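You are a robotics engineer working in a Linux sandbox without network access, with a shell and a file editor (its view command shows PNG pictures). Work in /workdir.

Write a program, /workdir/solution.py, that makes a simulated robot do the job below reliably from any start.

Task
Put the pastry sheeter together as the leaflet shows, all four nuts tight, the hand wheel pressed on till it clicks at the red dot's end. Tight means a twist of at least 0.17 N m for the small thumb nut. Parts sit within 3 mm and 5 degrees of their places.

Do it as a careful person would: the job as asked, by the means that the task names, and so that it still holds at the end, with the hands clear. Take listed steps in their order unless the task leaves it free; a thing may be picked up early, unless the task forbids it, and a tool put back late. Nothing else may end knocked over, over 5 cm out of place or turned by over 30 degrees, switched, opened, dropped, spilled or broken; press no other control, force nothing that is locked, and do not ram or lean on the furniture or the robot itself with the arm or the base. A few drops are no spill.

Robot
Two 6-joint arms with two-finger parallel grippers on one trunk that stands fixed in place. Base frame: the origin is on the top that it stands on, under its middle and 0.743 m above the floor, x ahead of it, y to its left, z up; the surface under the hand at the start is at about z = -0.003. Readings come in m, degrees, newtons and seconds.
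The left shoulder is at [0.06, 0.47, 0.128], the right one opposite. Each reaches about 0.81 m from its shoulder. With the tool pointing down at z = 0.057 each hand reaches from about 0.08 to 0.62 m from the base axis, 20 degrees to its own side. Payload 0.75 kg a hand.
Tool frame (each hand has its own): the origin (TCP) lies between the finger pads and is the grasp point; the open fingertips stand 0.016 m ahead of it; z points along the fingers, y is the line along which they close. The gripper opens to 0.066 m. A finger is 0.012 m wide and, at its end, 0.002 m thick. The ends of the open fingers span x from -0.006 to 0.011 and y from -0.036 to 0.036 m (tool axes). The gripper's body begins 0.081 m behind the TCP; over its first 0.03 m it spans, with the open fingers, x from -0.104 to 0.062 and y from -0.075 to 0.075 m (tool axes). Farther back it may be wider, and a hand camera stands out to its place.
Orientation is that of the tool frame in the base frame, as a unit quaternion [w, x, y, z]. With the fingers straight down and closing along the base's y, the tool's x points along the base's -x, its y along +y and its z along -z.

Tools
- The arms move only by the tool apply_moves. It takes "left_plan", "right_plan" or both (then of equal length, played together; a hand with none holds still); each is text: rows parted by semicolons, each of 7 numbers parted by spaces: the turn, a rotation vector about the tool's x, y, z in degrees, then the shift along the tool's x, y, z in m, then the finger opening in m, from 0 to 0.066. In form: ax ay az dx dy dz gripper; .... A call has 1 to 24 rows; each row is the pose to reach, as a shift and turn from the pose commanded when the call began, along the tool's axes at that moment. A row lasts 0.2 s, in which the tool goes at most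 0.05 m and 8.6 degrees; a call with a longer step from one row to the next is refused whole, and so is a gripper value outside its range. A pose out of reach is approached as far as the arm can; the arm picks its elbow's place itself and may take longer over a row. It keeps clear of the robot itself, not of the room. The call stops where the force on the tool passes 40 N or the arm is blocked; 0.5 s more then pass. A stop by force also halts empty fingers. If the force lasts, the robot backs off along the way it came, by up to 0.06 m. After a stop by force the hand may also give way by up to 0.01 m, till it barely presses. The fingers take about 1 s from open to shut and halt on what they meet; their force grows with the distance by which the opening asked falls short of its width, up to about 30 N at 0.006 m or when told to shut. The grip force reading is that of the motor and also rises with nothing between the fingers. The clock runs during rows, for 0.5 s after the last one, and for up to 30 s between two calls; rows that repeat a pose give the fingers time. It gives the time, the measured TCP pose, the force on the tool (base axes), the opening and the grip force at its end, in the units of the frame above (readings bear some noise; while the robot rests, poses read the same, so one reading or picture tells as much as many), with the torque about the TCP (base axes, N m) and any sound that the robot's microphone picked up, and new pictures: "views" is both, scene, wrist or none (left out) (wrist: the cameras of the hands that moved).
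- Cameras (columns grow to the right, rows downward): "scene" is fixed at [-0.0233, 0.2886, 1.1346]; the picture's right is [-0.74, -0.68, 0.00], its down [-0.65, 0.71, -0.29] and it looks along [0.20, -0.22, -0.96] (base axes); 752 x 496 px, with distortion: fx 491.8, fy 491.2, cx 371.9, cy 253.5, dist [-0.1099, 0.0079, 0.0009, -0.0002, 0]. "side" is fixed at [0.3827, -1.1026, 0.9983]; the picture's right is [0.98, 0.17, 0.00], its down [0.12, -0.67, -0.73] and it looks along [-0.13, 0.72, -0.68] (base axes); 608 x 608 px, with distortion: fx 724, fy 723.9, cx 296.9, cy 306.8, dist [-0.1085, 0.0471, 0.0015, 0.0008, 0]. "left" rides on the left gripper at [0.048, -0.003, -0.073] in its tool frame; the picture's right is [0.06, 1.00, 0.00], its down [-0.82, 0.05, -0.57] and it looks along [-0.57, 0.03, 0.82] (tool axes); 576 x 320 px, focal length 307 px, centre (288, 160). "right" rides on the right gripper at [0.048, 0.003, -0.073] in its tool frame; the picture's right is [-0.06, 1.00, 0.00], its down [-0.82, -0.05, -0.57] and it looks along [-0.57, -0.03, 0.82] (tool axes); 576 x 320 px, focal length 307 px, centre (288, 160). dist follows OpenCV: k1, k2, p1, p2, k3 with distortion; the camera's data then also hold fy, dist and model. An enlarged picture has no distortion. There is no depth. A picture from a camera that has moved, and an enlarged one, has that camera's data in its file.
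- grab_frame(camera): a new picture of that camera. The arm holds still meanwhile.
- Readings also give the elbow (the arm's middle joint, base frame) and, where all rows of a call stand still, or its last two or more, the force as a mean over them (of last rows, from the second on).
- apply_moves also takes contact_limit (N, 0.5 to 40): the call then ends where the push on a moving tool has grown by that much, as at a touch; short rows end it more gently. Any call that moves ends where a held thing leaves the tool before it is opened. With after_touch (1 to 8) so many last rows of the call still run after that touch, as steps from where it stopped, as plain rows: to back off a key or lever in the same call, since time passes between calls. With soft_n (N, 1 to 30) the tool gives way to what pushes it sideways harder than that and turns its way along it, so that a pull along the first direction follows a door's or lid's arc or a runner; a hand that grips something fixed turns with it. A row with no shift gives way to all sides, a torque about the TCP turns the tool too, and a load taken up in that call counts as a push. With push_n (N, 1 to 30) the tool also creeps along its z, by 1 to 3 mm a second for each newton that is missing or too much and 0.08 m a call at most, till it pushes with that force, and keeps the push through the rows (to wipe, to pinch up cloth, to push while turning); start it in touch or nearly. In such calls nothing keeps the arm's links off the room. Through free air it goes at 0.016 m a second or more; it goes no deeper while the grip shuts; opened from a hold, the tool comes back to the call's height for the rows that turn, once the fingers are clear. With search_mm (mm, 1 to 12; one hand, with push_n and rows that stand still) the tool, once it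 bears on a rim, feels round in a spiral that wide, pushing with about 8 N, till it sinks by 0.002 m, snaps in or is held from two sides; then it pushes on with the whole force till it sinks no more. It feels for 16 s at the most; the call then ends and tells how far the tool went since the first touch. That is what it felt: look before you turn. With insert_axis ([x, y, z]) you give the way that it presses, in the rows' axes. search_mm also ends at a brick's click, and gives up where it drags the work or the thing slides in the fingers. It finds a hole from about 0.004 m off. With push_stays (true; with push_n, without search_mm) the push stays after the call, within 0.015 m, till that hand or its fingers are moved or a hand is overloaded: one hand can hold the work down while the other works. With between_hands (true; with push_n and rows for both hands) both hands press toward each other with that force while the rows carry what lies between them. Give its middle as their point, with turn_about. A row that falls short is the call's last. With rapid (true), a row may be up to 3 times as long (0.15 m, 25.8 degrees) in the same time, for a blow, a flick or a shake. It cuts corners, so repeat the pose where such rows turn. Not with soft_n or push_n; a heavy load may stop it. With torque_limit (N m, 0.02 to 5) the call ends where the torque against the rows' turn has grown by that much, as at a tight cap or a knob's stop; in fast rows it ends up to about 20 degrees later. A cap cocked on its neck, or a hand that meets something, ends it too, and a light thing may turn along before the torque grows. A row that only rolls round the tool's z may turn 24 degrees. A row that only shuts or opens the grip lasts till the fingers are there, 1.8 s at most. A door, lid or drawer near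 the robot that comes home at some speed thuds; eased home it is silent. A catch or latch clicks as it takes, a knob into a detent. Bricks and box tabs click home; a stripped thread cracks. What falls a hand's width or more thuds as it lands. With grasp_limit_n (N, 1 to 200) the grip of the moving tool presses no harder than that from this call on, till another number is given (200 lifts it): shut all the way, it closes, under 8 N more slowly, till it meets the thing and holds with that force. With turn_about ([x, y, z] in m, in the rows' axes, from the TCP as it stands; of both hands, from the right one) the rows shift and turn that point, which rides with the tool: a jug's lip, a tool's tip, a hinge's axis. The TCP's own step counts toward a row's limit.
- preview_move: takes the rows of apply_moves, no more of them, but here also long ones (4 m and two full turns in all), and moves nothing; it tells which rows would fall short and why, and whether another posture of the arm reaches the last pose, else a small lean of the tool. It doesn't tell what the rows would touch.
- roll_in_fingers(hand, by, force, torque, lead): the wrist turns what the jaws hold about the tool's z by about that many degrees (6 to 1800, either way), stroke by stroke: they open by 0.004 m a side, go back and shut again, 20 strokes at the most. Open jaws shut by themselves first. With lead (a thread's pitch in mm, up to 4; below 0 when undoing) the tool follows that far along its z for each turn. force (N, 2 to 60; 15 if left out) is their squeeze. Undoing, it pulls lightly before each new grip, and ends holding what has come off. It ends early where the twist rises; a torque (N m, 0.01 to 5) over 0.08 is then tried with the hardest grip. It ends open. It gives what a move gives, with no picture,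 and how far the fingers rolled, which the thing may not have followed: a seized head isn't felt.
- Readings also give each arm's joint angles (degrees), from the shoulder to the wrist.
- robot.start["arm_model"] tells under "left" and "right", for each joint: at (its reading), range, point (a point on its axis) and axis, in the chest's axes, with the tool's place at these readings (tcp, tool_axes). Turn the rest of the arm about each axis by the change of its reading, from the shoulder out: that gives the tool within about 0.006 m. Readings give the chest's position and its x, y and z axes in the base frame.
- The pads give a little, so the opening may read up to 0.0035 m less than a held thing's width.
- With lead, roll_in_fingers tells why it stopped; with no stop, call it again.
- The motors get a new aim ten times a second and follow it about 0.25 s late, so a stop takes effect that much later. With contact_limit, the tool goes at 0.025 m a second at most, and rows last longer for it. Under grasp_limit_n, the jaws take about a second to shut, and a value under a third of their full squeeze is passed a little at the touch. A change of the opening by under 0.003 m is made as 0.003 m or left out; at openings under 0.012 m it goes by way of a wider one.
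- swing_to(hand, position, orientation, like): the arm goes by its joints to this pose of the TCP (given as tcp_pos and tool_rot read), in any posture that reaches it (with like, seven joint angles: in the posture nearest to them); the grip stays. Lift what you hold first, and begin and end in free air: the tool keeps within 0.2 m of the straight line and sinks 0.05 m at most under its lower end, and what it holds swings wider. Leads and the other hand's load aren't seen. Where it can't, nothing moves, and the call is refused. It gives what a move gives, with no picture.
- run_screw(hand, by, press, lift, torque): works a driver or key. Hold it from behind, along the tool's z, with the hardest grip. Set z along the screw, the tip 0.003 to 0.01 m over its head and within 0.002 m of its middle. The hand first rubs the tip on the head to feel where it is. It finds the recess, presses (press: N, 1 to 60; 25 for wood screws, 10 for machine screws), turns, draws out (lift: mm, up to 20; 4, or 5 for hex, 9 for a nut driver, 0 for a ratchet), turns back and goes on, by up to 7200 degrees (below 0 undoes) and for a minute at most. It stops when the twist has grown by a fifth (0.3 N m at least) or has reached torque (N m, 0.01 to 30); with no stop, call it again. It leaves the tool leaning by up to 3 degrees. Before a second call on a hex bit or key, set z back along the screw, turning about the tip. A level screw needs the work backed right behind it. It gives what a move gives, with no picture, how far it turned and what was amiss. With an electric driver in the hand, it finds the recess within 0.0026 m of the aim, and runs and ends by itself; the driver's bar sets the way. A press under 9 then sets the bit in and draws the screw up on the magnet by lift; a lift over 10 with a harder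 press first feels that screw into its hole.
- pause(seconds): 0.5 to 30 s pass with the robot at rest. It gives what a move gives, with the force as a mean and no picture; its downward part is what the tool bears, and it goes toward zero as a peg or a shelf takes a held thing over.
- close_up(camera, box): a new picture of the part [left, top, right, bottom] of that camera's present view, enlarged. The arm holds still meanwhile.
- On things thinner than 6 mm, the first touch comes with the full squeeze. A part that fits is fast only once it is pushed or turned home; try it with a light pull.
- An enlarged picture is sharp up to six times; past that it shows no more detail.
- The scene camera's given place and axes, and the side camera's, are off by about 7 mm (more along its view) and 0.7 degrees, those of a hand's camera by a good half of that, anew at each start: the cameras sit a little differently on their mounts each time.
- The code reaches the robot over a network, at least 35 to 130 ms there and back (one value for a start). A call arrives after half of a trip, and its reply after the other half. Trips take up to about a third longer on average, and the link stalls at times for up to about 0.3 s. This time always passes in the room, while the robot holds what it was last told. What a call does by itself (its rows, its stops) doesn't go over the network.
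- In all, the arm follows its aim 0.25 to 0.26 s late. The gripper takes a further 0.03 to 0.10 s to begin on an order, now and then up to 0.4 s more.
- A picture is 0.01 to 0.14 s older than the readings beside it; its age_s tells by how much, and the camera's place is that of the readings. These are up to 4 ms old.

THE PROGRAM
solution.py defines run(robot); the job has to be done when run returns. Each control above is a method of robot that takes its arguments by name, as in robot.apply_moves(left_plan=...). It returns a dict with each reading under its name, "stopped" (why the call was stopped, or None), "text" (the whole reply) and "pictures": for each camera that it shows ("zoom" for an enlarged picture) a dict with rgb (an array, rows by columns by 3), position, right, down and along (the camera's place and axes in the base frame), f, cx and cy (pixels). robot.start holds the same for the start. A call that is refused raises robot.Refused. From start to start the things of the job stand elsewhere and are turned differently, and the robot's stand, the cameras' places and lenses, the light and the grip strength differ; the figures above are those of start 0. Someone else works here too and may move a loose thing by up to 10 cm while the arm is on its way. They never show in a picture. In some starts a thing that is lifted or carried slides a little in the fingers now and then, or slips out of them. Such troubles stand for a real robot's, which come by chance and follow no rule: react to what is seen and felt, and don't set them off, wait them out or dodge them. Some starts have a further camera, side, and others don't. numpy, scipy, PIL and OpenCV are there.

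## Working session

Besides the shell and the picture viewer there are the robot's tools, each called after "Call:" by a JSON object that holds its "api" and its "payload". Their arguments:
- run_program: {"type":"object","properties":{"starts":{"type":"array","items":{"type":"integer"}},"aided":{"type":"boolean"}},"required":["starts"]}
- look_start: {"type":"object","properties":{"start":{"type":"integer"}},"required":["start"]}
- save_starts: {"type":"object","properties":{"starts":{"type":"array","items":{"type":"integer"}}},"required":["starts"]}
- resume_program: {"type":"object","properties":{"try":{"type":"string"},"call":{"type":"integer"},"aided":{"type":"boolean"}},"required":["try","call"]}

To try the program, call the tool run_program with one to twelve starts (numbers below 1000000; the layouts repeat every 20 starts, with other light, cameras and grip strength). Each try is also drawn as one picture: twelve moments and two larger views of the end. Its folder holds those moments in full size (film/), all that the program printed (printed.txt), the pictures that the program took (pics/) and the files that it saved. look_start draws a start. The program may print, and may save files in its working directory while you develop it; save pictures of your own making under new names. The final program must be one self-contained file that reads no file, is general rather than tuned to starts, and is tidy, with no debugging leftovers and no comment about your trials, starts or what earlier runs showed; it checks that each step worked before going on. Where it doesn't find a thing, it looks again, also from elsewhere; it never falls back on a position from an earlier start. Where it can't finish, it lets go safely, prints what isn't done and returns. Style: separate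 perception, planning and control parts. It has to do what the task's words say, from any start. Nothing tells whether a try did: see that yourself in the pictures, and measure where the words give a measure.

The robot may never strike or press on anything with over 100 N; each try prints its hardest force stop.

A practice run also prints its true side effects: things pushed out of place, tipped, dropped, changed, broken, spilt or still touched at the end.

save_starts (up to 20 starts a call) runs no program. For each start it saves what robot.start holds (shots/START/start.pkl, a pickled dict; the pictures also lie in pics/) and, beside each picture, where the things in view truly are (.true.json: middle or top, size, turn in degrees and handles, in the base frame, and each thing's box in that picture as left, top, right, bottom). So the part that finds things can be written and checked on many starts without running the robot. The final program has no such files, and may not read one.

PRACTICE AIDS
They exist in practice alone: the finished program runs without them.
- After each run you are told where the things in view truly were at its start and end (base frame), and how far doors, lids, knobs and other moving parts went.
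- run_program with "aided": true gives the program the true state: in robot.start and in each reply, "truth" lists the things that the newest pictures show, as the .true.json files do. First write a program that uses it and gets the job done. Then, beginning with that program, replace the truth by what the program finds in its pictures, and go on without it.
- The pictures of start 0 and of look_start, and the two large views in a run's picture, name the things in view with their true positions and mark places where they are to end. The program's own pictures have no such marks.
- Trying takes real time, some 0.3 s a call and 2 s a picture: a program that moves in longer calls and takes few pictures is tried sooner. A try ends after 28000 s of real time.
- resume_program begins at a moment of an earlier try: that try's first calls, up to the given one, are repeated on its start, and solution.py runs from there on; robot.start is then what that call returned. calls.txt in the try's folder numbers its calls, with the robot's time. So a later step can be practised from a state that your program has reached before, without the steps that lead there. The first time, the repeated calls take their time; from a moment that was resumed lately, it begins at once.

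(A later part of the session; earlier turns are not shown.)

```bash
cd /workdir && cat src/e_find.py src/f_calib.py src/f_eyes.py
```

```text
def plan_view(pictures, xs, ys, level, grain=0.8 * MM):
    """Joins a picture and enlargements of it into one that looks straight down on
    this part of the table, with the given size of a pixel."""
    eye = pictures[0].camera[:3, 3]
    size = int((ys[1] - ys[0]) / grain), int((xs[1] - xs[0]) / grain)
    view = dict(position=eye, right=-EY, down=-EX, along=-EZ, f=(eye[2] - level) / grain,
                cx=(ys[1] - eye[1]) / grain, cy=(xs[1] - eye[0]) / grain)
    to_rays = np.array([[0, -1, view["cy"] - 0.5], [-1, 0, view["cx"] - 0.5], [0, 0, -view["f"]]])
    joined = seen = None
    for picture in pictures:
        lens = np.c_[picture.f * np.eye(3, 2), np.r_[picture.centre - 0.5, 1]]
        warp = lens @ picture.camera[:3, :3].T @ to_rays
        layer = cv2.warpPerspective(picture.rgb, warp, size, borderMode=cv2.BORDER_REPLICATE,
                                    flags=cv2.INTER_CUBIC | cv2.WARP_INVERSE_MAP).astype(np.float32)
        inside = cv2.warpPerspective(np.ones(picture.rgb.shape[:2], np.uint8), warp, size,
                                     flags=cv2.INTER_NEAREST | cv2.WARP_INVERSE_MAP) > 0
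        if joined is None:
            joined, seen = layer, inside
        elif (inside & seen).any():
            inside &= seen
            old, new = (cv2.blur((image + 8) * inside[..., None], (121, 121))[inside]
                        for image in (joined, layer))
            joined[inside] = layer[inside] * old / new
    joined[~seen] = cv2.blur(joined, (61, 61))[~seen]
    result = Picture(dict(view, rgb=np.clip(joined, 0, 255)))
    result.seen = seen
    return result


# Colours against the table's, as logarithms of brightness, red to green and green
# to blue: the usual value, then how far it may stray.
HUE_AXES = np.array([[1 / 3, 1, 0], [1 / 3, -1, 1], [1 / 3, 0, -1]], np.float32)
COLOURS = {
    "black": ((-1.1, -0.01, -0.06), (0.35, 0.08, 0.09)),
    "steel": ((-0.05, -0.03, -0.085), (0.35, 0.06, 0.07)),
    "white": ((0.08, 0, -0.05), (0.18, 0.06, 0.07)),
    "wood": ((-0.25, 0.1, 0.13), (0.25, 0.07, 0.1)),
    "brass": ((-0.3, 0.13, 0.42), (0.3, 0.11, 0.17)),
    "green": ((-0.25, -0.28, -0.01), (0.3, 0.11, 0.09)),
    "blue": ((-0.77, -0.3, -0.5), (0.35, 0.22, 0.2)),
    "red": ((-0.7, 0.75, 0.03), (0.35, 0.3, 0.2)),
    "brown": ((-1.0, 0.13, 0.02), (0.35, 0.1, 0.1)),
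}


def hues(picture):
    """Each pixel's colour against that of the table, which fills most of a picture."""
    logs = np.log(picture.rgb + np.float32(10)) @ HUE_AXES
    some = logs[::4, ::4][picture.seen[::4, ::4]]
    return logs - np.median(some[some[:, 0] >= np.quantile(some[:, 0], 0.4)], 0)


def likeness(values, colour):
    usual, stray = COLOURS[colour]
    return np.exp(-0.5 * (((values - usual) / stray) ** 2).sum(-1))


def silhouette(picture, shape, where, colour=None):
    mask = np.zeros(picture.rgb.shape[:2], np.uint8)
    for corners, own in zip(shape.corners, shape.colours):
        corners = moved(where, corners)
        if colour in (None, own) and moved(inverse(picture.camera), corners)[:, 2].min() > 0.01:
            cv2.fillConvexPoly(mask, cv2.convexHull(picture.pixels(corners).astype(np.int32)), 1)
    return mask


def colour_agreement(picture, shades, shape, where, screens=()):
    """From 0 to 1: has the picture the shape's main colour where the shape stands?"""
    mask = cv2.erode(silhouette(picture, shape, where, shape.colours[0]), None) > 0
    for screen, T, _ in screens:
        mask &= silhouette(picture, screen, T) == 0
    if mask.sum() < 20:
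        return 0.0
    return float(likeness(np.median(shades[mask], 0), shape.colours[0]) ** 0.12)


class Search:
    """Looks for things in a plan view; what has been found is ruled out for the next."""

    def __init__(self, view, level):
        self.view, self.level, self.shades = view, level, hues(view)
        self.grain = (view.camera[2, 3] - level) / view.f
        self.taken = ~view.seen

    def rule_out(self, shape, where):
        self.taken |= silhouette(self.view, shape, where) > 0

    def share_in_view(self, shape, where):
        return self.view.holds(self.view.pixels(moved(where, shape.edges[::5, :3]))).mean()

    def presence(self, colour, cell):
        """For each cell of pixels, whether there is something of this colour near it."""
        shades = cv2.blur(self.shades, (3, 3))[cell // 2::cell, cell // 2::cell]
        like = likeness(shades, colour) * ~self.taken[cell // 2::cell, cell // 2::cell]
        like = cv2.dilate(like, np.ones((5, 5), np.uint8))
        return (like > 0.08) * like ** 0.12

    def laid_at(self, shape, lie, pixel):
        middle = moved(lie, shape.middle)
        return shift(self.view.on_level(pixel, self.level + middle[2]) - middle) @ lie

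    def grounded(self, where, lie):
        """A fitted pose, slid along its sight line till it lies level on the table."""
        place = self.view.on_level(self.view.pixels(where[:3, 3]), self.level + lie[2, 3])
        return levelled(pose(where[:3, :3], place), shift(self.level * EZ) @ lie)

    def rough_poses(self, members, lies, count):
        """Slides the drawing of each way to lie over the view, piece by piece, as the
        perspective changes from one piece to the next."""
        view, shape = self.view, members[0][0]
        cell = int(np.clip(round(shape.radius / self.grain / 15), 2, 10))
        height = np.ptp(moved(lies[0], np.vstack(shape.corners))[:, 2])
        steps = int(np.clip(2 * view.f * self.grain / height, 12, 50))
        field = np.pad(view.edge_field(cell), ((0, 0), (steps, steps), (steps, steps)))
        presence = np.pad(self.presence(shape.colours[0], cell), steps)
        scores, ways = np.zeros(presence.shape), np.zeros(presence.shape, int)
        unsearched = presence > 0
        while unsearched.any():
            density = cv2.blur(unsearched.astype(np.float32), (2 * steps + 1,) * 2)
            density += 0.01 * cv2.blur(density, (steps | 1,) * 2)
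            column, row = cv2.minMaxLoc(density[steps:-steps, steps:-steps])[3]
            piece = np.s_[row:row + 2 * steps + 1, column:column + 2 * steps + 1]
            for way, lie in enumerate(lies):
                where = self.laid_at(shape, lie, cell * (np.array([column, row]) + 0.5))
                points, tangents, rim = visible_edges(view, members, where)
                pixels, normals = drawn(view, where, points, tangents)
                keep = thinned(pixels, normals, 2 * cell)
                worth = worth_of(normals[keep], rim[keep])
                local = slide(field, cell, steps, pixels[keep], normals[keep], worth)
                local *= presence[piece] * self.share_in_view(shape, where)
                ways[piece][local > scores[piece]] = way
                scores[piece] = np.maximum(scores[piece], local)
            unsearched[piece] = False
        for _ in range(count):
            _, score, _, peak = cv2.minMaxLoc(scores)
            if score > 0:
                cv2.circle(scores, peak, 4, 0, -1)
                yield self.laid_at(shape, lies[ways[peak[::-1]]], cell * (np.array(peak) - steps + 0.5))

    def find(self, members, lies, count=1):
        """The fits of a model that lies on the table in one of the given ways, best first."""
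        shape, fits = members[0][0], []
        for where in self.rough_poses(members, lies, 5 + 5 * count):
            sight = np.r_[0, 0, 0, moved(inverse(where), self.view.camera[:3, 3])] * 0.015
            doubt = carried(pose(where[:3, :3].T), spread((1, 1, 5), 4)) + np.outer(sight, sight)
            reaches = (12, 6, 3, 2) if shape.radius > 0.12 else (6, 4, 3, 2)
            fit = fit_edges([self.view], members, where, doubt, reaches=reaches)
            covered = silhouette(self.view, shape, fit.where) > 0
            if covered.any() and self.taken[covered].mean() < 0.5:
                fit.score *= colour_agreement(self.view, self.shades, shape, fit.where)
                fit.score *= self.share_in_view(shape, fit.where)
                fits.append(fit)
        kept = []
        for fit in sorted(fits, key=lambda fit: -fit.score):
            pixel = self.view.pixels(moved(fit.where, shape.middle))
            if all(np.linalg.norm(pixel - other) * self.grain > 0.6 * shape.radius for _, other in kept):
                kept.append((fit, pixel))
        return [fit for fit, _ in kept]

    def find_with_size(self, kind, lies):
        """Finds a thing of unknown size; gives the score, the size and the pose.

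        A model that fits above or below the table is too small or too large by as much."""
        fits = [(fit, size) for size in (0.94, 1.0, 1.06)
                for fit in self.find([(shape_of(kind, size), SAME)], lies, 0)]
        if not fits:
            return 0.0, None, None
        fit, size = max(fits, key=lambda entry: entry[0].score)
        eye = self.view.camera[:3, 3]
        growth = (eye[2] - self.level) / (eye[2] - fit.where[2, 3])
        place = eye + growth * (fit.where[:3, 3] - eye)
        return fit.score, round(size * growth, 3), shift(place) @ turn(EZ, heading(fit.where[:3, 0]))


@functools.lru_cache(maxsize=None)
def fingertips(opening):
    solids = finger_solids(opening)[:2]
    for solid in solids:
        solid.edges = solid.edges[solid.edges[:, 2] > -20]
    return Shape(solids)


def fingers_in(picture, arm):
    return [(finger_shape(round(arm.width / MM)), picture.camera @ inverse(arm.mount), 1 * MM)]


def true_mount(pictures, mount, opening):
    """A hand camera's pose in the tool, from where the open fingers are in its pictures."""
    for picture in pictures:
        picture.camera = mount
    members, doubt = [(fingertips(round(opening / MM)), SAME)], carried(mount, spread(0.4, 4))
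    fits = [locate(pictures[first:] + pictures[:first], members, SAME, doubt, count=5) for first in (0, 1)]
    return inverse(max(fits, key=lambda fit: fit.score).where) @ mount


def redness(picture, point):
    pixel = picture.pixels(point[None])
    red, green, _ = picture.sample(picture.rgb, pixel)[0] + 10.0
    return max(0.0, math.log(red / green) - 0.3) * picture.holds(pixel)[0]


class Calibration:
    """Finds the errors of the joint readings, the frame's pose and the kit's size from
    how the frame looks to both hands' cameras in various postures.

    The unknowns: six offsets for each arm and the flex of shoulder and elbow, all in
    degrees, the frame's shift in mm and turn in degrees, and its growth in percent."""
    STRAY = np.array([1.2, 0.8, 0.8, 2, 2, 3.5] * 2 + [0.04, 0.04, 12, 12, 6, 1.5, 1.5])

    def __init__(self, kit, frame, overview):
        self.rough_kit, self.rough_frame = kit, frame
        self.values, self.covariance = np.zeros(len(self.STRAY)), np.diag(self.STRAY ** 2)
        self.views, self.fits, self.red = [], [], np.zeros(2)
        self.look_for_red_dot(overview, frame)

    def look_for_red_dot(self, picture, where):
        dot = self.rough_kit.sized(at(88, -60, 12.6))
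        self.red += [redness(picture, (where @ T @ dot)[:3, 3]) for T in HALF_TURN]

    @property
    def way_round(self):
        return HALF_TURN[self.red.argmax()]

    @staticmethod
    def errors(values, hand):
        return values[:12].reshape(2, 6)[HANDS.index(hand)], np.r_[0, values[12:14], 0, 0, 0]

    def frame(self, values):
        return shift(values[14:17] * MM) @ self.rough_frame @ turn(EZ, values[17])

    def seen(self, values, hand, readings, torques, mount):
        """The pose that a model of the rough size seems to have from the camera."""
        offsets, flex = self.errors(values, hand)
        T = inverse(forward(hand, readings + offsets + flex * torques) @ mount) @ self.frame(values)
        return pose(T[:3, :3], T[:3, 3] / (1 + values[18] / 100))

    def fit(self, posture, picture, screens):
        middle = self.seen(self.values, *posture)
        slopes = np.array([to_step(inverse(middle) @ self.seen(self.values + 0.01 * step, *posture))
                           for step in np.eye(len(self.values))]).T / 0.01
        doubt = slopes @ self.covariance @ slopes.T + carried(inverse(middle), spread(0.4, 2))
        members = [(self.rough_kit.shape("frame"), self.way_round)]
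        return locate([picture], members, middle, doubt, screens, count=8, most=600)

    def add(self, arm, picture):
        self.views.append(((arm.hand, arm.readings, arm.torques, arm.mount), picture, fingers_in(picture, arm)))
        self.fits.append(self.fit(*self.views[-1]))
        self.look_for_red_dot(picture, self.fits[-1].where)
        self.solve()

    def solve(self):
        enough = max(0.25, 0.7 * max(fit.score for fit in self.fits))
        terms = [(view[0], inverse(fit.where), np.linalg.inv(np.linalg.cholesky(
            fit.covariance + carried(inverse(fit.where), spread(0.2, 0.8)))))
            for view, fit in zip(self.views, self.fits) if fit.score > enough]

        def misses(values):
            return np.concatenate([values / self.STRAY] + [
                weights @ to_step(back @ self.seen(values, *posture)) for posture, back, weights in terms])

        result = least_squares(misses, self.values, loss="soft_l1", f_scale=2, x_scale=self.STRAY, ftol=1e-4)
        self.values, self.covariance = result.x, np.linalg.inv(result.jac.T @ result.jac)
        return result

    def finish(self, world, arms):
        """Fits each picture anew in the light of all the others, and hands the result on."""
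        self.fits = [max(fit, self.fit(*view), key=lambda fit: fit.score)
                     for view, fit in zip(self.views, self.fits)]
        self.solve()
        for hand, arm in arms.items():
            arm.offsets, arm.flex = self.errors(self.values, hand)
        world.kit = Kit(round(self.rough_kit.scale * (1 + self.values[18] / 100), 3))
        world.frame = Thing("frame", world.kit.shape("frame"), self.frame(self.values) @ self.way_round)
        world.level = world.frame.where[2, 3]


def turning_step(shape):
    return 360 / round(shape.radius / (0.65 * MM) + 2)


def lying_doubt(thing, millimetres):
    """The covariance of a thing on the table whose place is known this well."""
    degrees = min(7, 0.7 * millimetres * MM / thing.shape.radius / DEG)
    doubt = carried(pose(thing.where[:3, :3].T), spread((0.7, 0.7, degrees), (millimetres, millimetres, 1.5)))
    return doubt + spread({"wheel": (8, 4, 0), "guard": (3, 0, 0)}.get(thing.kind, 0), 0)


class Eyes:
    """Keeps the world up to date from the fixed cameras and those of the hands."""
    TABLE = (-0.14, 0.9), (-0.62, 0.62)

    def __init__(self, robot, world, arms):
        self.robot, self.world, self.arms = robot, world, arms
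        self.corrections = {name: SAME for name in ("scene", "side") if name in robot.start["pictures"]}

    def whole(self, name, camera=None):
        return Picture(self.robot.grab_frame(camera=name)["pictures"][name], camera)

    def enlarged(self, name, wide, low, high):
        size = wide.size * np.clip(((high - low) / wide.size).max(), 0.17, 0.999)
        low = np.clip((low + high - size) / 2, 0, wide.size - size - 0.01)
        reply = self.robot.close_up(camera=name, box=np.r_[low, low + size].tolist())
        return Picture(reply["pictures"]["zoom"], wide.camera)

    def hand_picture(self, arm):
        return self.whole(arm.hand, arm.tool @ arm.mount)

    def close_to(self, arm, wide, points, margin):
        pixels = wide.pixels(points)
        return self.enlarged(arm.hand, wide, pixels.min(0) - margin, pixels.max(0) + margin)

    def overview(self, name="scene"):
        """A search of the table as a fixed camera sees it, the robot itself ruled out."""
        wide = self.whole(name)
        wide.camera = self.corrections[name] @ wide.told
        pictures = [wide]
        for corner in itertools.product((0, 0.32, 0.64), repeat=2):
            grid = wide.size * (corner + np.array(list(itertools.product(np.linspace(0, 0.36, 6), repeat=2))))
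            if (np.abs(wide.on_level(grid, 0)[:, :2] - (0.31, 0)) < (0.41, 0.58)).all(1).any():
                pictures.append(self.enlarged(name, wide, grid[0], grid[-1]))
        search = Search(plan_view(pictures, *self.TABLE, self.world.level), self.world.level)
        search.rule_out(stand_shape(), SAME)
        for arm in self.arms.values():
            search.rule_out(arm_shape(arm.hand, arm.joints, 30), SAME)
            search.rule_out(hand_at(arm.width), arm.tool)
        return search

    def find_frame(self):
        """Finds the leaflet and the frame, and from that the kit's size, roughly."""
        world = self.world
        for name in 2 * list(self.corrections):
            search = self.overview(name)
            score, size, where = search.find_with_size("leaflet", spun([turn(EZ, -15)], 1.5, 30))
            if score > 0.15:
                world.leaflet = Thing("leaflet", shape_of("leaflet", size), where, 10)
                search.rule_out(world.leaflet.shape, where)
            score, size, where = search.find_with_size("frame", spun([SAME], 5, 180))
            if score > 0.2:
                world.kit = Kit(size)
                world.frame = Thing("frame", world.kit.shape("frame"), where)
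                return search.view
        raise Setback("the frame is nowhere to be seen")

    def true_up(self, name, search):
        """Corrects a fixed camera's pose by the frame, whose place the hands have measured."""
        where = self.world.frame.where
        doubt = carried(inverse(where) @ search.view.camera, spread(0.6, 6))
        fit = locate([search.view], self.world.assembly(), where, doubt)
        if fit.score > 0.2:
            correction = where @ inverse(fit.where)
            self.corrections[name] = correction @ self.corrections[name]
            search.view.camera = correction @ search.view.camera

    def on_stand(self, search, kind):
        """Finds a stand together with the parts that it bears; the stand comes last."""
        kit = self.world.kit
        places = {name: kit.sized(T) for name, T in {**STANDS[kind], kind: SAME}.items()}
        first = next(iter(places.values()))
        members = [(kit.shape(name), inverse(first) @ T) for name, T in places.items()]
        for fit in search.find(members, spun([first], turning_step(members[0][0])))[:2]:
            if fit.score > 0.2:
                where = search.grounded(fit.where @ inverse(first), SAME)
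                yield [Thing(name, kit.shape(name), where @ T) for name, T in places.items()]

    def on_table(self, search, kind, faces, count):
        """Things that may be of this kind and lie on one of these faces, the likeliest first."""
        kit, found = self.world.kit, []
        shape = kit.shape(kind)
        for face in faces:
            lie = kit.lie(kind, face)
            span = 360 / sum(angle_between((lie @ twin)[2, :3], lie[2, :3]) < 1 for twin in kit.twins(kind))
            found += [(fit.score, Thing(kind, shape, search.grounded(fit.where, lie)))
                      for fit in search.find([(shape, SAME)], spun([lie], turning_step(shape), span), count)]
        return [thing for score, thing in sorted(found, key=lambda entry: -entry[0]) if score > 0.2]

    def candidates(self, search, kind, count, any_face):
        """Groups of things that may hold a part of this kind, the likeliest first."""
        stand = next((name for name, parts in STANDS.items() if kind in parts), None)
        if stand and not any(thing.kind == stand for thing in self.world.stands):
            yield from self.on_stand(search, stand)
        faces = PARTS[kind].faces if any_face else PARTS[kind].faces[:1]
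        for thing in self.on_table(search, kind, faces, count):
            yield [thing]

    def screens(self, picture, arm, but):
        return fingers_in(picture, arm) + [(shape, where, 0.0) for shape, where, _ in self.world.bodies(but)]

    def identify(self, arm, things):
        """Checks from some way off that a group of things stands about where it is
        thought to, and corrects its pose; gives how well the picture agrees."""
        first, wide = things[0], self.hand_picture(arm)
        margin = 0.025 * wide.f / gap(wide.camera, first.where)[0]
        close = self.close_to(arm, wide, np.vstack([moved(t.where, t.shape.points) for t in things]), margin)
        screens = self.screens(wide, arm, first)
        members = [(thing.shape, inverse(first.where) @ thing.where) for thing in things]
        fit = locate([close], members, first.where, lying_doubt(first, 9), screens, count=6)
        correction = levelled(fit.where, first.where) @ inverse(first.where)
        for thing in things:
            thing.where, thing.doubt = correction @ thing.where, 2.0
        for thing in things[:-1]:
            around = screens + [(other.shape, other.where, 0.0) for other in things if other is not thing]
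            thing.where = locate([close], [(thing.shape, SAME)], thing.where, lying_doubt(thing, 2), around).where
            if thing.kind == "steel roller":
                end = self.world.kit.shape("drive end")
                thing.where = max((thing.where @ T for T in HALF_TURN), key=lambda where: fit_edges(
                    [close], [(end, SAME)], where, spread(0.2, 0.3), around, reaches=(3, 2)).score)
        return fit.closure * colour_agreement(wide, hues(wide), first.shape, fit.where, screens)

    def sight(self, arm, thing, last=None):
        """Where a loose thing is by this arm's reckoning, from close by."""
        picture = self.hand_picture(arm)
        screens = self.screens(picture, arm, thing)
        fit = locate([picture], [(thing.shape, SAME)], thing.where, lying_doubt(thing, 3), screens, last=last)
        score = fit.closure * colour_agreement(picture, hues(picture), thing.shape, fit.where, screens)
        return fit.where if score > 0.2 else None

    @staticmethod
    def sight_held(arm, picture, screens=()):
        """Measures how the thing sits in the fingers; it may have slid or swivelled between them."""
        pads = inverse(arm.hold) @ shift(0.5 * FINGERTIP)
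        doubt = carried(pads, spread((1.5, 3, 1.5), (2, 0.8, 2)))
        slack = carried(pads, spread((0, 5, 0), (2, 0, 3)))
        fit = locate([picture], [(arm.held.shape, SAME)], arm.tool @ arm.grip.squared(arm.hold), doubt,
                     fingers_in(picture, arm) + list(screens), slack=slack, last=arm.tool @ arm.hold)
        arm.hold = inverse(arm.tool) @ fit.where
        return fit

    def sight_frame(self, arm, pictures, last=None):
        """Where the frame is by this arm's reckoning."""
        frame, screens = self.world.frame, self.screens(pictures[0], arm, self.world.frame)
        if arm.held:
            screens.append((arm.held.shape, arm.tool @ arm.hold, 0.5 * MM))
        doubt = carried(inverse(frame.where) @ arm.tool, spread(0.5, 2.5))
        return locate(pictures, self.world.assembly(), frame.where, doubt, screens, count=2, most=40, last=last)


class Watch:
    """The camera of a hand at rest, trained on the frame. All poses here are in the frame."""

    def __init__(self, eyes, arm):
        self.eyes, self.arm, self.world = eyes, arm, eyes.world
        frame, wide = self.world.frame, eyes.hand_picture(arm)
        close = eyes.close_to(arm, wide, moved(frame.where, frame.shape.points), 5)
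        fit = eyes.sight_frame(arm, [wide, close])
        self.wide = wide.taken_from(inverse(fit.where) @ wide.camera)

    def find(self, shape, prior, doubt, screens=()):
        picture = self.eyes.close_to(self.arm, self.wide, moved(prior, shape.points), 25)
        screens = fingers_in(picture, self.arm) + list(screens)
        nudge = fit_edges([picture], self.world.assembly(), SAME, spread((0.03, 0.03, 0.3), (0.5, 0.5, 0.2)),
                          screens + [(shape, prior, 2 * MM)])
        picture.camera = inverse(nudge.where) @ picture.camera
        screens += [(other, T, 0.0) for other, T in self.world.assembly()]
        return locate([picture], [(shape, SAME)], prior, doubt, screens, slack=spread(1.5, 2))
```

```bash
cd /workdir && cat src/g_plan.py src/h_arm.py
```

```text
# =============================================================================
# Planning
# =============================================================================

WIDEST = 0.066
NEVER = float("inf")


class Room:
    """What a hand and its load must keep clear of."""
    AMPLE = 15 * MM

    def __init__(self, world, but=None, more=(), margin=0.0):
        self.level = world.level
        self.bodies = [(shape, where, berth + margin) for shape, where, berth
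                       in [*world.bodies(but), (stand_shape(), SAME, 8 * MM), *more]]
        self.back = (world.leaflet.where[0, 3] if world.leaflet else 0.45) + 0.19

    def clearance(self, tool, opening, load=None):
        """The least distance from anything; a load is a shape and its pose in the tool."""
        least = self.AMPLE
        for shape, T in [(hand_at(opening), SAME)] + ([load] if load else []):
            where = tool @ T
            points = moved(where, shape.points)
            least = min(least, self.back - points[:, 0].max(), 0.6 - np.abs(points[:, 1]).max(),
                        points[:, 2].min() - self.level)
            back = inverse(where)
            for other, U, berth in self.bodies:
                least = min(least, shape.gap_to(other, back @ U, self.AMPLE + berth) - berth)
        return least


def elbow_is_in(joints, by=0.0):
    """An upper arm that leans back must not swing out over the table's side."""
    return -0.3 * math.sin(joints[1] * DEG) * math.sin(joints[0] * DEG) < 0.085 - by


def posture_cost(hand, tool):
    """Low for a tool that points down, well within the arm's reach and ranges."""
    far = np.linalg.norm(wrist_of(hand, tool))
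    lean = angle_between(tool[:3, 2], -EZ)
    if not 0.14 < far < 0.597 or lean > 70:
        return NEVER
    joints = joints_for(hand, tool)
    spare = min((joints - LOWEST).min(), (HIGHEST - joints).min(), joints[4] - 8)
    if spare < 7 or not elbow_is_in(joints):
        return NEVER
    return (lean / 35) ** 2 + (max(0, far - 0.56) / 0.022) ** 2 + (max(0, 20 - spare) / 13) ** 2


def nearness_cost(clearance):
    return NEVER if clearance < 1 * MM else 3 * MM / clearance


def wider(width, by=16 * MM):
    return min(WIDEST, width + by)


def cheapest(options, further_cost, bound=NEVER):
    """Of (cost, option) pairs, the cheapest one once a cost that is slow to work out is added."""
    best = None
    for cost, option in sorted(options, key=lambda entry: entry[0]):
        if cost >= bound:
            break
        cost += further_cost(option)
        if cost < bound:
            bound, best = cost, option
    return (NEVER, None) if best is None else (bound, best)


def within_reach(hand, tool, far=0.59):
    """The same pose, drawn in level toward the shoulder if it is too far out."""
    wrist = wrist_of(hand, tool)
    flat = np.linalg.norm(wrist[:2])
    most = math.sqrt(max(far ** 2 - wrist[2] ** 2, 0.01))
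    return shift(np.r_[wrist[:2] * (np.clip(flat, 0.13, most) / flat - 1), 0]) @ tool


def backed_off(hand, tool, far):
    return within_reach(hand, shift(far * unit(EZ - tool[:3, 2])) @ tool, 0.596)


def raised(hand, tool, far):
    return within_reach(hand, shift(far * EZ) @ tool, 0.596)


def joint_steps(hand, start, goal, pace):
    """Even steps from one set of angles to another, none longer than the pace or 7 degrees."""
    coarse = [forward(hand, joints) for joints in np.linspace(start, goal, 5)]
    count = sum(max(np.divide(gap(A, B), (pace, 7))) for A, B in zip(coarse, coarse[1:]))
    return list(np.linspace(start, goal, int(count) + 2)[1:])


def waypoints(hand, start, goal):
    """Poses above and beside both ends of a journey, and some in the air between them."""
    chance = np.random.default_rng(0)
    for tool in (start, goal):
        yield backed_off(hand, tool, 0.05)
        for rise in (0.03, 0.07, 0.12, 0.18, 0.25):
            yield within_reach(hand, shift(rise * EZ) @ tool)
        for T in spun([SAME], 60):
            yield within_reach(hand, shift(T[:3, :3] @ (0.05, 0, 0.03)) @ tool)
    a, b = joints_for(hand, start), joints_for(hand, goal)
    for _ in range(30):
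        joints = a + chance.random(6) * (b - a)
        joints[1:3] = chance.uniform((-25, 55), (15, 105))
        joints[3:5] = chance.random() * joints[3], chance.uniform(60, 105)
        yield forward(hand, joints)


def route(room, hand, start, goal, opening, load=None):
    """Postures between which the arm can go by its joints without touching anything.

    Near an end that lies close to something, less room is asked for."""
    ends = [(T[:3, 3], min(0.7 * free, free) - 0.5 * MM)
            for T in (start, goal) for free in [room.clearance(T, opening, load)]]

    def is_free(joints):
        T = forward(hand, joints)
        needed = min(12 * MM, *(free + 0.12 * np.linalg.norm(T[:3, 3] - end) for end, free in ends))
        return elbow_is_in(joints, -0.015) and room.clearance(T, opening, load) >= needed

    @functools.lru_cache(maxsize=None)
    def is_open(a, b):
        steps = joint_steps(hand, nodes[a], nodes[b], 10 * MM)
        return all(is_free(joints) for first in (0, 2, 1, 3) for joints in steps[first::4])

    nodes = [joints_for(hand, T) for T in waypoints(hand, start, goal) if posture_cost(hand, T) < NEVER]
    nodes = np.array([joints_for(hand, start), joints_for(hand, goal), *filter(is_free, nodes)])
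    lengths = 15 + np.linalg.norm((nodes[:, None] - nodes) * (1, 1, 1, 0.5, 0.5, 0.3), axis=2)
    for _ in range(500):
        before, path = dijkstra(lengths, indices=0, return_predecessors=True)[1], [1]
        if before[1] < 0:
            break
        while path[0] != 0:
            path.insert(0, before[path[0]])
        shut = next((leg for leg in zip(path, path[1:]) if not is_open(*leg)), None)
        if shut is None:
            return nodes[path[1:]]
        lengths[shut] = lengths[shut[::-1]] = 0
    return None


@dataclass(eq=False)
class Carry:
    """One hand takes a thing from one pose and lets go of it at another."""
    thing: Thing
    hand: str
    grip: Grip
    start: np.ndarray
    seat: np.ndarray = None     # in the frame; else it is only set down at spot
    spot: np.ndarray = None
    drop: float = 0.0
    cost: float = 0.0


class Planner:
    """Chooses the hand and the grip for a part, and where to set it down between two grips."""

    def __init__(self, world, thing, seat):
        self.world, self.kit, self.thing = world, world.kit, thing
        self.part, self.room = PARTS[thing.kind], Room(world, but=thing)
        self.seat, self.grips = seat, world.kit.grips(thing.kind)

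    def taking(self, hand, grip, where, bound=NEVER):
        """The cost of gripping the thing where it lies, and the twin pose to grip."""
        def nearness(start):
            tool = start @ grip.tool
            return (nearness_cost(self.room.clearance(tool, wider(grip.width)))
                    + 0.2 * posture_cost(hand, shift(0.025 * EZ) @ tool))

        starts = [where @ twin for twin in self.kit.twins(self.thing.kind)]
        return cheapest([(0.6 * posture_cost(hand, T @ grip.tool), T) for T in starts], nearness, bound)

    def way(self, twin):
        """The thing's poses in the frame on its way to the seat."""
        return [self.seat @ self.kit.sized(T) @ twin for T in self.part.way]

    def drop(self, grip, twin):
        """How far short of the seat the hand has to let go, and the cost of that."""
        def nearness(drop):
            where = self.seat @ pose(self.part.way[-1][:3, :3], drop * EZ) @ twin
            return nearness_cost(self.room.clearance(self.world.frame.where @ where @ grip.tool,
                                                     wider(grip.width, 5 * MM)))

        return cheapest([(drop / 12, drop * MM) for drop in self.part.drops], nearness)

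    @functools.lru_cache(maxsize=None)
    def seating(self, hand, grip):
        """The cost of seating the thing in this grip, and which way round to do it."""
        def tools(twin):
            return [self.world.frame.where @ T @ grip.tool for T in self.way(twin)]

        def nearness(twin):
            return self.drop(grip, twin)[0] + 0.5 * max(
                nearness_cost(self.room.clearance(T, grip.width)) for T in tools(twin))

        twins = spun([SAME], 15, axis=EX) if self.thing.kind == "wheel" else self.kit.twins(self.thing.kind)
        return cheapest([(grip.cost + max(posture_cost(hand, T) for T in tools(twin)), twin)
                         for twin in twins], nearness)

    def straight_in(self, where, bound=NEVER):
        best = None
        for hand, grip in itertools.product(HANDS, self.grips):
            if any(posture_cost(hand, where @ twin @ grip.tool) < NEVER
                   for twin in self.kit.twins(self.thing.kind)):
                seating, twin = self.seating(hand, grip)
                taking, start = self.taking(hand, grip, where, bound - seating) if twin is not None else (NEVER, None)
                if start is not None:
                    bound = taking + seating
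                    best = hand, grip, start, twin
        if best is None:
            return None
        hand, grip, start, twin = best
        turned = Grip(twin @ grip.tool, grip.width, grip.cost)
        if self.thing.kind == "wheel":
            return Carry(self.thing, hand, grip, start, self.seat @ twin, cost=bound)
        return Carry(self.thing, hand, turned, start @ inverse(twin), self.seat,
                     drop=self.drop(grip, twin)[1], cost=bound)

    def spots(self, count):
        """Random poses on the table with free room round them."""
        chance = np.random.default_rng(0)
        for _ in range(count):
            face = self.part.faces[chance.integers(len(self.part.faces)) * (chance.random() < 0.3)]
            place = chance.uniform(0.06, 0.5), chance.uniform(-0.32, 0.32), self.world.level
            spot = shift(place) @ turn(EZ, chance.uniform(0, 360)) @ self.kit.lie(self.thing.kind, face)
            back = inverse(spot)
            if all(self.thing.shape.gap_to(other, back @ U, 0.03) > 0.022 for other, U, _ in self.room.bodies):
                yield spot

    def by_way_of_the_table(self, bound):
        """The first of two carries that bring the thing to its seat."""
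        firsts = [(cost + grip.cost, hand, grip, start) for hand in HANDS for grip in self.grips
                  for cost, start in [self.taking(hand, grip, self.thing.where)] if start is not None]
        best = None
        for spot in self.spots(900):
            cost, first = cheapest([(cost, rest) for cost, *rest in firsts],
                                   lambda first: self.taking(first[0], first[1], spot)[0], bound - 1)
            second = first and self.straight_in(spot, bound - cost)
            if second:
                bound = cost + second.cost
                best = Carry(self.thing, *first, spot=self.taking(*first[:2], spot)[1], cost=bound)
        return best


def next_carry(world, things, seat):
    """The next move toward getting one of these like things into a seat."""
    planners = [Planner(world, thing, seat) for thing in things]
    carries = [planner.straight_in(planner.thing.where) for planner in planners]
    best = min(filter(None, carries), key=lambda carry: carry.cost, default=None)
    bound = best.cost - 2 if best else NEVER
    for planner in planners:
        detour = planner.by_way_of_the_table(bound) if bound > 4 else None
        if detour:
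            best, bound = detour, detour.cost
    return best


def viewpoint(mount, target, azimuth, elevation, distance, upright):
    """The tool pose from which the hand's camera sees a point clear of the fingers."""
    along = -turn(EZ, azimuth)[:3, :3] @ turn(EY, -elevation)[:3, 0]
    right = upright * unit(np.cross(along, EZ))
    camera = pose(np.column_stack([right, np.cross(along, right), along]), target - distance * along)
    return camera @ turn(EX, -6) @ inverse(mount)


def viewpoints(room, hand, mount, target, distances, elevations=(40, 52, 64, 76)):
    """The reachable, free tool poses that look at a point, the easiest first."""
    poses = [viewpoint(mount, target, azimuth, elevation, distance, upright) for distance in distances
             for azimuth in range(0, 360, 20) for elevation in elevations for upright in SIDES]
    ranked = sorted(((posture_cost(hand, T), T) for T in poses), key=lambda entry: entry[0])
    return (T for cost, T in ranked if cost < 3 and room.clearance(T, WIDEST) >= 0.9 * Room.AMPLE)


def lookout(room, arm, picture, shape, poses, play, known):
    """The tool pose from which an arm's camera best measures a part at these poses.

    Known is how firmly the part's pose is known without it."""
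    screens = [(other, T, 0.0) for other, T, _ in room.bodies]
    target = np.mean([moved(T, shape.middle) for T in poses], 0)

    def vagueness(tool):
        view = picture.taken_from(tool @ arm.mount)
        drawings = [Drawing(view, [(shape, SAME)], T, screens + fingers_in(view, arm)) for T in poses]
        return 0.02 * posture_cost(arm.hand, tool) + max(
            np.linalg.norm(np.sqrt(np.diag(np.linalg.inv(known + drawing.firmness(T)))) / play)
            + 10 / (len(drawing.points) + 1) for drawing, T in zip(drawings, poses))

    options = list(viewpoints(room, arm.hand, arm.mount, target, (0.19, 0.25, 0.32, 0.42), (15, 28, 42, 58)))
    return min(options[::len(options) // 60 + 1], key=vagueness, default=None)


def spread_out(postures, count):
    """The first of these postures and some more that differ as much as can be."""
    chosen = postures[:1]
    while 0 < len(chosen) < count:
        chosen.append(max(postures, key=lambda joints: np.linalg.norm(
            (np.array(chosen) - joints) * (3, 2, 2, 1, 1, 0.5), axis=1).min()))
    return chosen


# =============================================================================
# Control
# =============================================================================

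class Setback(Exception):
    """A step did not work; it may be worth another go."""


class Lag:
    """Learns by how much each joint must be over-commanded against weight and friction."""

    def __init__(self):
        self.factors = np.array([(0, 0, 0.24, 0), (0, -0.14, 0.1, 0.08), (0, -0.16, 0.25, 0.08),
                                 (0, -0.8, 0.2, 0), (0, -0.5, 0.15, 0), (0, 0, 0.42, 0)])
        self.covariance = np.tile(np.diag([0.15, 0.02, 0.06, 0.012]) ** 2, (6, 1, 1))

    @staticmethod
    def terms(torques, senses):
        return np.c_[np.ones(6), torques, senses, senses * np.abs(torques)]

    def expected(self, torques, senses):
        return (self.terms(torques, senses) * self.factors).sum(1)

    def forget(self, degrees):
        self.covariance[:, 0, 0] += degrees ** 2

    def learn(self, torques, senses, lags):
        misses = np.clip(lags - self.expected(torques, senses), -1, 1) * (senses != 0)
        for joint in np.flatnonzero(misses):
            terms = self.terms(torques, senses)[joint]
            gain = self.covariance[joint] @ terms
            variance = terms @ gain + 0.15 ** 2
            self.factors[joint] += gain * misses[joint] / variance
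            self.covariance[joint] -= np.outer(gain, gain) / variance


class Arm:
    """One arm: where its tool truly is, and moves that get it where it is wanted."""

    def __init__(self, robot, hand):
        self.robot, self.hand = robot, hand
        self.offsets, self.flex = np.zeros(6), np.zeros(6)
        self.lag = Lag()
        self.held = self.grip = self.hold = None    # the thing in the fingers; hold is its pose in the tool
        self.read(robot.start)
        self.aim, self.aim_known, self.opening = self.told, False, WIDEST
        self.mount = inverse(self.told) @ Picture(robot.start["pictures"][hand]).told

    def read(self, reply):
        w, x, y, z = reply[f"{self.hand}_tool_rot"]
        self.told = pose(Rotation.from_quat([x, y, z, w]).as_matrix(), reply[f"{self.hand}_tcp_pos"])
        self.readings = joints_for(self.hand, self.told)
        self.torques = gravity_torques(self.hand, self.readings)
        self.width = reply[f"{self.hand}_gripper_width"]
        self.force = np.array(reply[f"{self.hand}_ft_force"])
        self.moment = np.array(reply[f"{self.hand}_moment"])
        self.reply = reply
        return reply

    @property
    def joints(self):
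        return self.readings + self.offsets + self.flex * self.torques

    @property
    def tool(self):
        return forward(self.hand, self.joints)

    @property
    def load(self):
        return self.held and (self.held.shape, self.hold)

    def bodies(self, tool=None, berth=0.02):
        """The arm as an obstacle for the other one."""
        tool = self.tool if tool is None else tool
        return [(hand_at(self.width), tool, berth), (arm_shape(self.hand, joints_for(self.hand, tool)), SAME, berth)]

    def swing(self, aim):
        x, y, z, w = Rotation.from_matrix(aim[:3, :3]).as_quat().tolist()
        like = np.insert(joints_for(self.hand, aim), 2, 0).tolist()
        reply = self.read(self.robot.swing_to(hand=self.hand, position=aim[:3, 3].tolist(),
                                              orientation=[w, x, y, z], like=like))
        self.aim, self.aim_known = (self.told, False) if reply["stopped"] else (aim, True)

    def send(self, aims, **options):
        """Commands these poses as rows; gives why the arm stopped early, if it did."""
        rows, last = [], self.aim
        for aim in aims:
            count = int(max(np.divide(gap(last, aim), (0.048, 8.3)))) + 1
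            rows += [between(last, aim, (index + 1) / count) for index in range(count)]
            last = aim
        for first in range(0, len(rows), 24):
            batch = rows[first:first + 24]
            steps = [to_step(inverse(self.aim) @ aim) / (DEG, DEG, DEG, 1, 1, 1) for aim in batch]
            plan = "; ".join(" ".join(f"{value:.6f}" for value in (*step, self.opening)) for step in steps)
            stopped = self.read(self.robot.apply_moves(**{f"{self.hand}_plan": plan}, **options))["stopped"]
            self.aim = batch[-1]
            if stopped:
                self.lose_aim()
                return stopped
        return None

    def lose_aim(self):
        self.aim = forward(self.hand, self.readings + self.lag.expected(self.torques, np.zeros(6)))
        self.aim_known = False
        self.lag.forget(0.5)

    def follow(self, path, touching=False, **options):
        """Goes through true joint angles, one set a row."""
        start, aims = self.joints, []
        for before, joints in zip([start] + path, path):
            senses = np.sign(joints - before) * (np.abs(joints - before) * len(path) > 0.06)
            torques = gravity_torques(self.hand, joints)
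            aimed = joints - self.offsets - self.flex * torques + self.lag.expected(torques, senses)
            aims.append(forward(self.hand, np.clip(aimed, LOWEST + 0.5, HIGHEST - 0.5)))
        stopped = self.send(aims + aims[-1:], **options)
        self.lag.forget(min(0.04 + 0.004 * np.abs(path[-1] - start).max(), 0.15))
        if not (stopped or touching):
            self.lag.learn(torques, senses, aimed - self.readings)
        return stopped

    def move(self, *tools, pace=0.015, **options):
        """Takes the tool along straight lines through these poses."""
        path, last = [], self.tool
        for tool in tools:
            count = int(max(np.divide(gap(last, tool), (pace, 7)))) + 1
            path += [between(last, tool, (index + 1) / count) for index in range(count)]
            last = tool
        return self.follow([joints_for(self.hand, T) for T in path], **options)

    def settle(self, tool, tolerance=1.0 * MM, tries=4):
        """Moves till the readings say that the tool is there."""
        for _ in range(tries):
            far, degrees = gap(self.tool, tool)
            if far < tolerance and degrees < 1:
                return
            self.move(tool)

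    def travel(self, room, goal):
        """Goes to a pose round everything that stands in the way."""
        if not self.aim_known:
            self.swing(self.aim)
        postures = route(room, self.hand, self.tool, goal, max(self.width, self.opening), self.load)
        if postures is None:
            raise Setback("there is no free way for the arm")
        path = [self.joints]
        for joints in postures:
            path += joint_steps(self.hand, path[-1], joints, 0.025 if self.held else 0.035)
            path.insert(-1, 0.3 * path[-2] + 0.7 * joints)
        if self.follow(path[1:]):
            raise Setback("the arm was stopped on its way")

    def set_fingers(self, opening):
        self.opening = opening
        self.send([self.aim] * 2)
```

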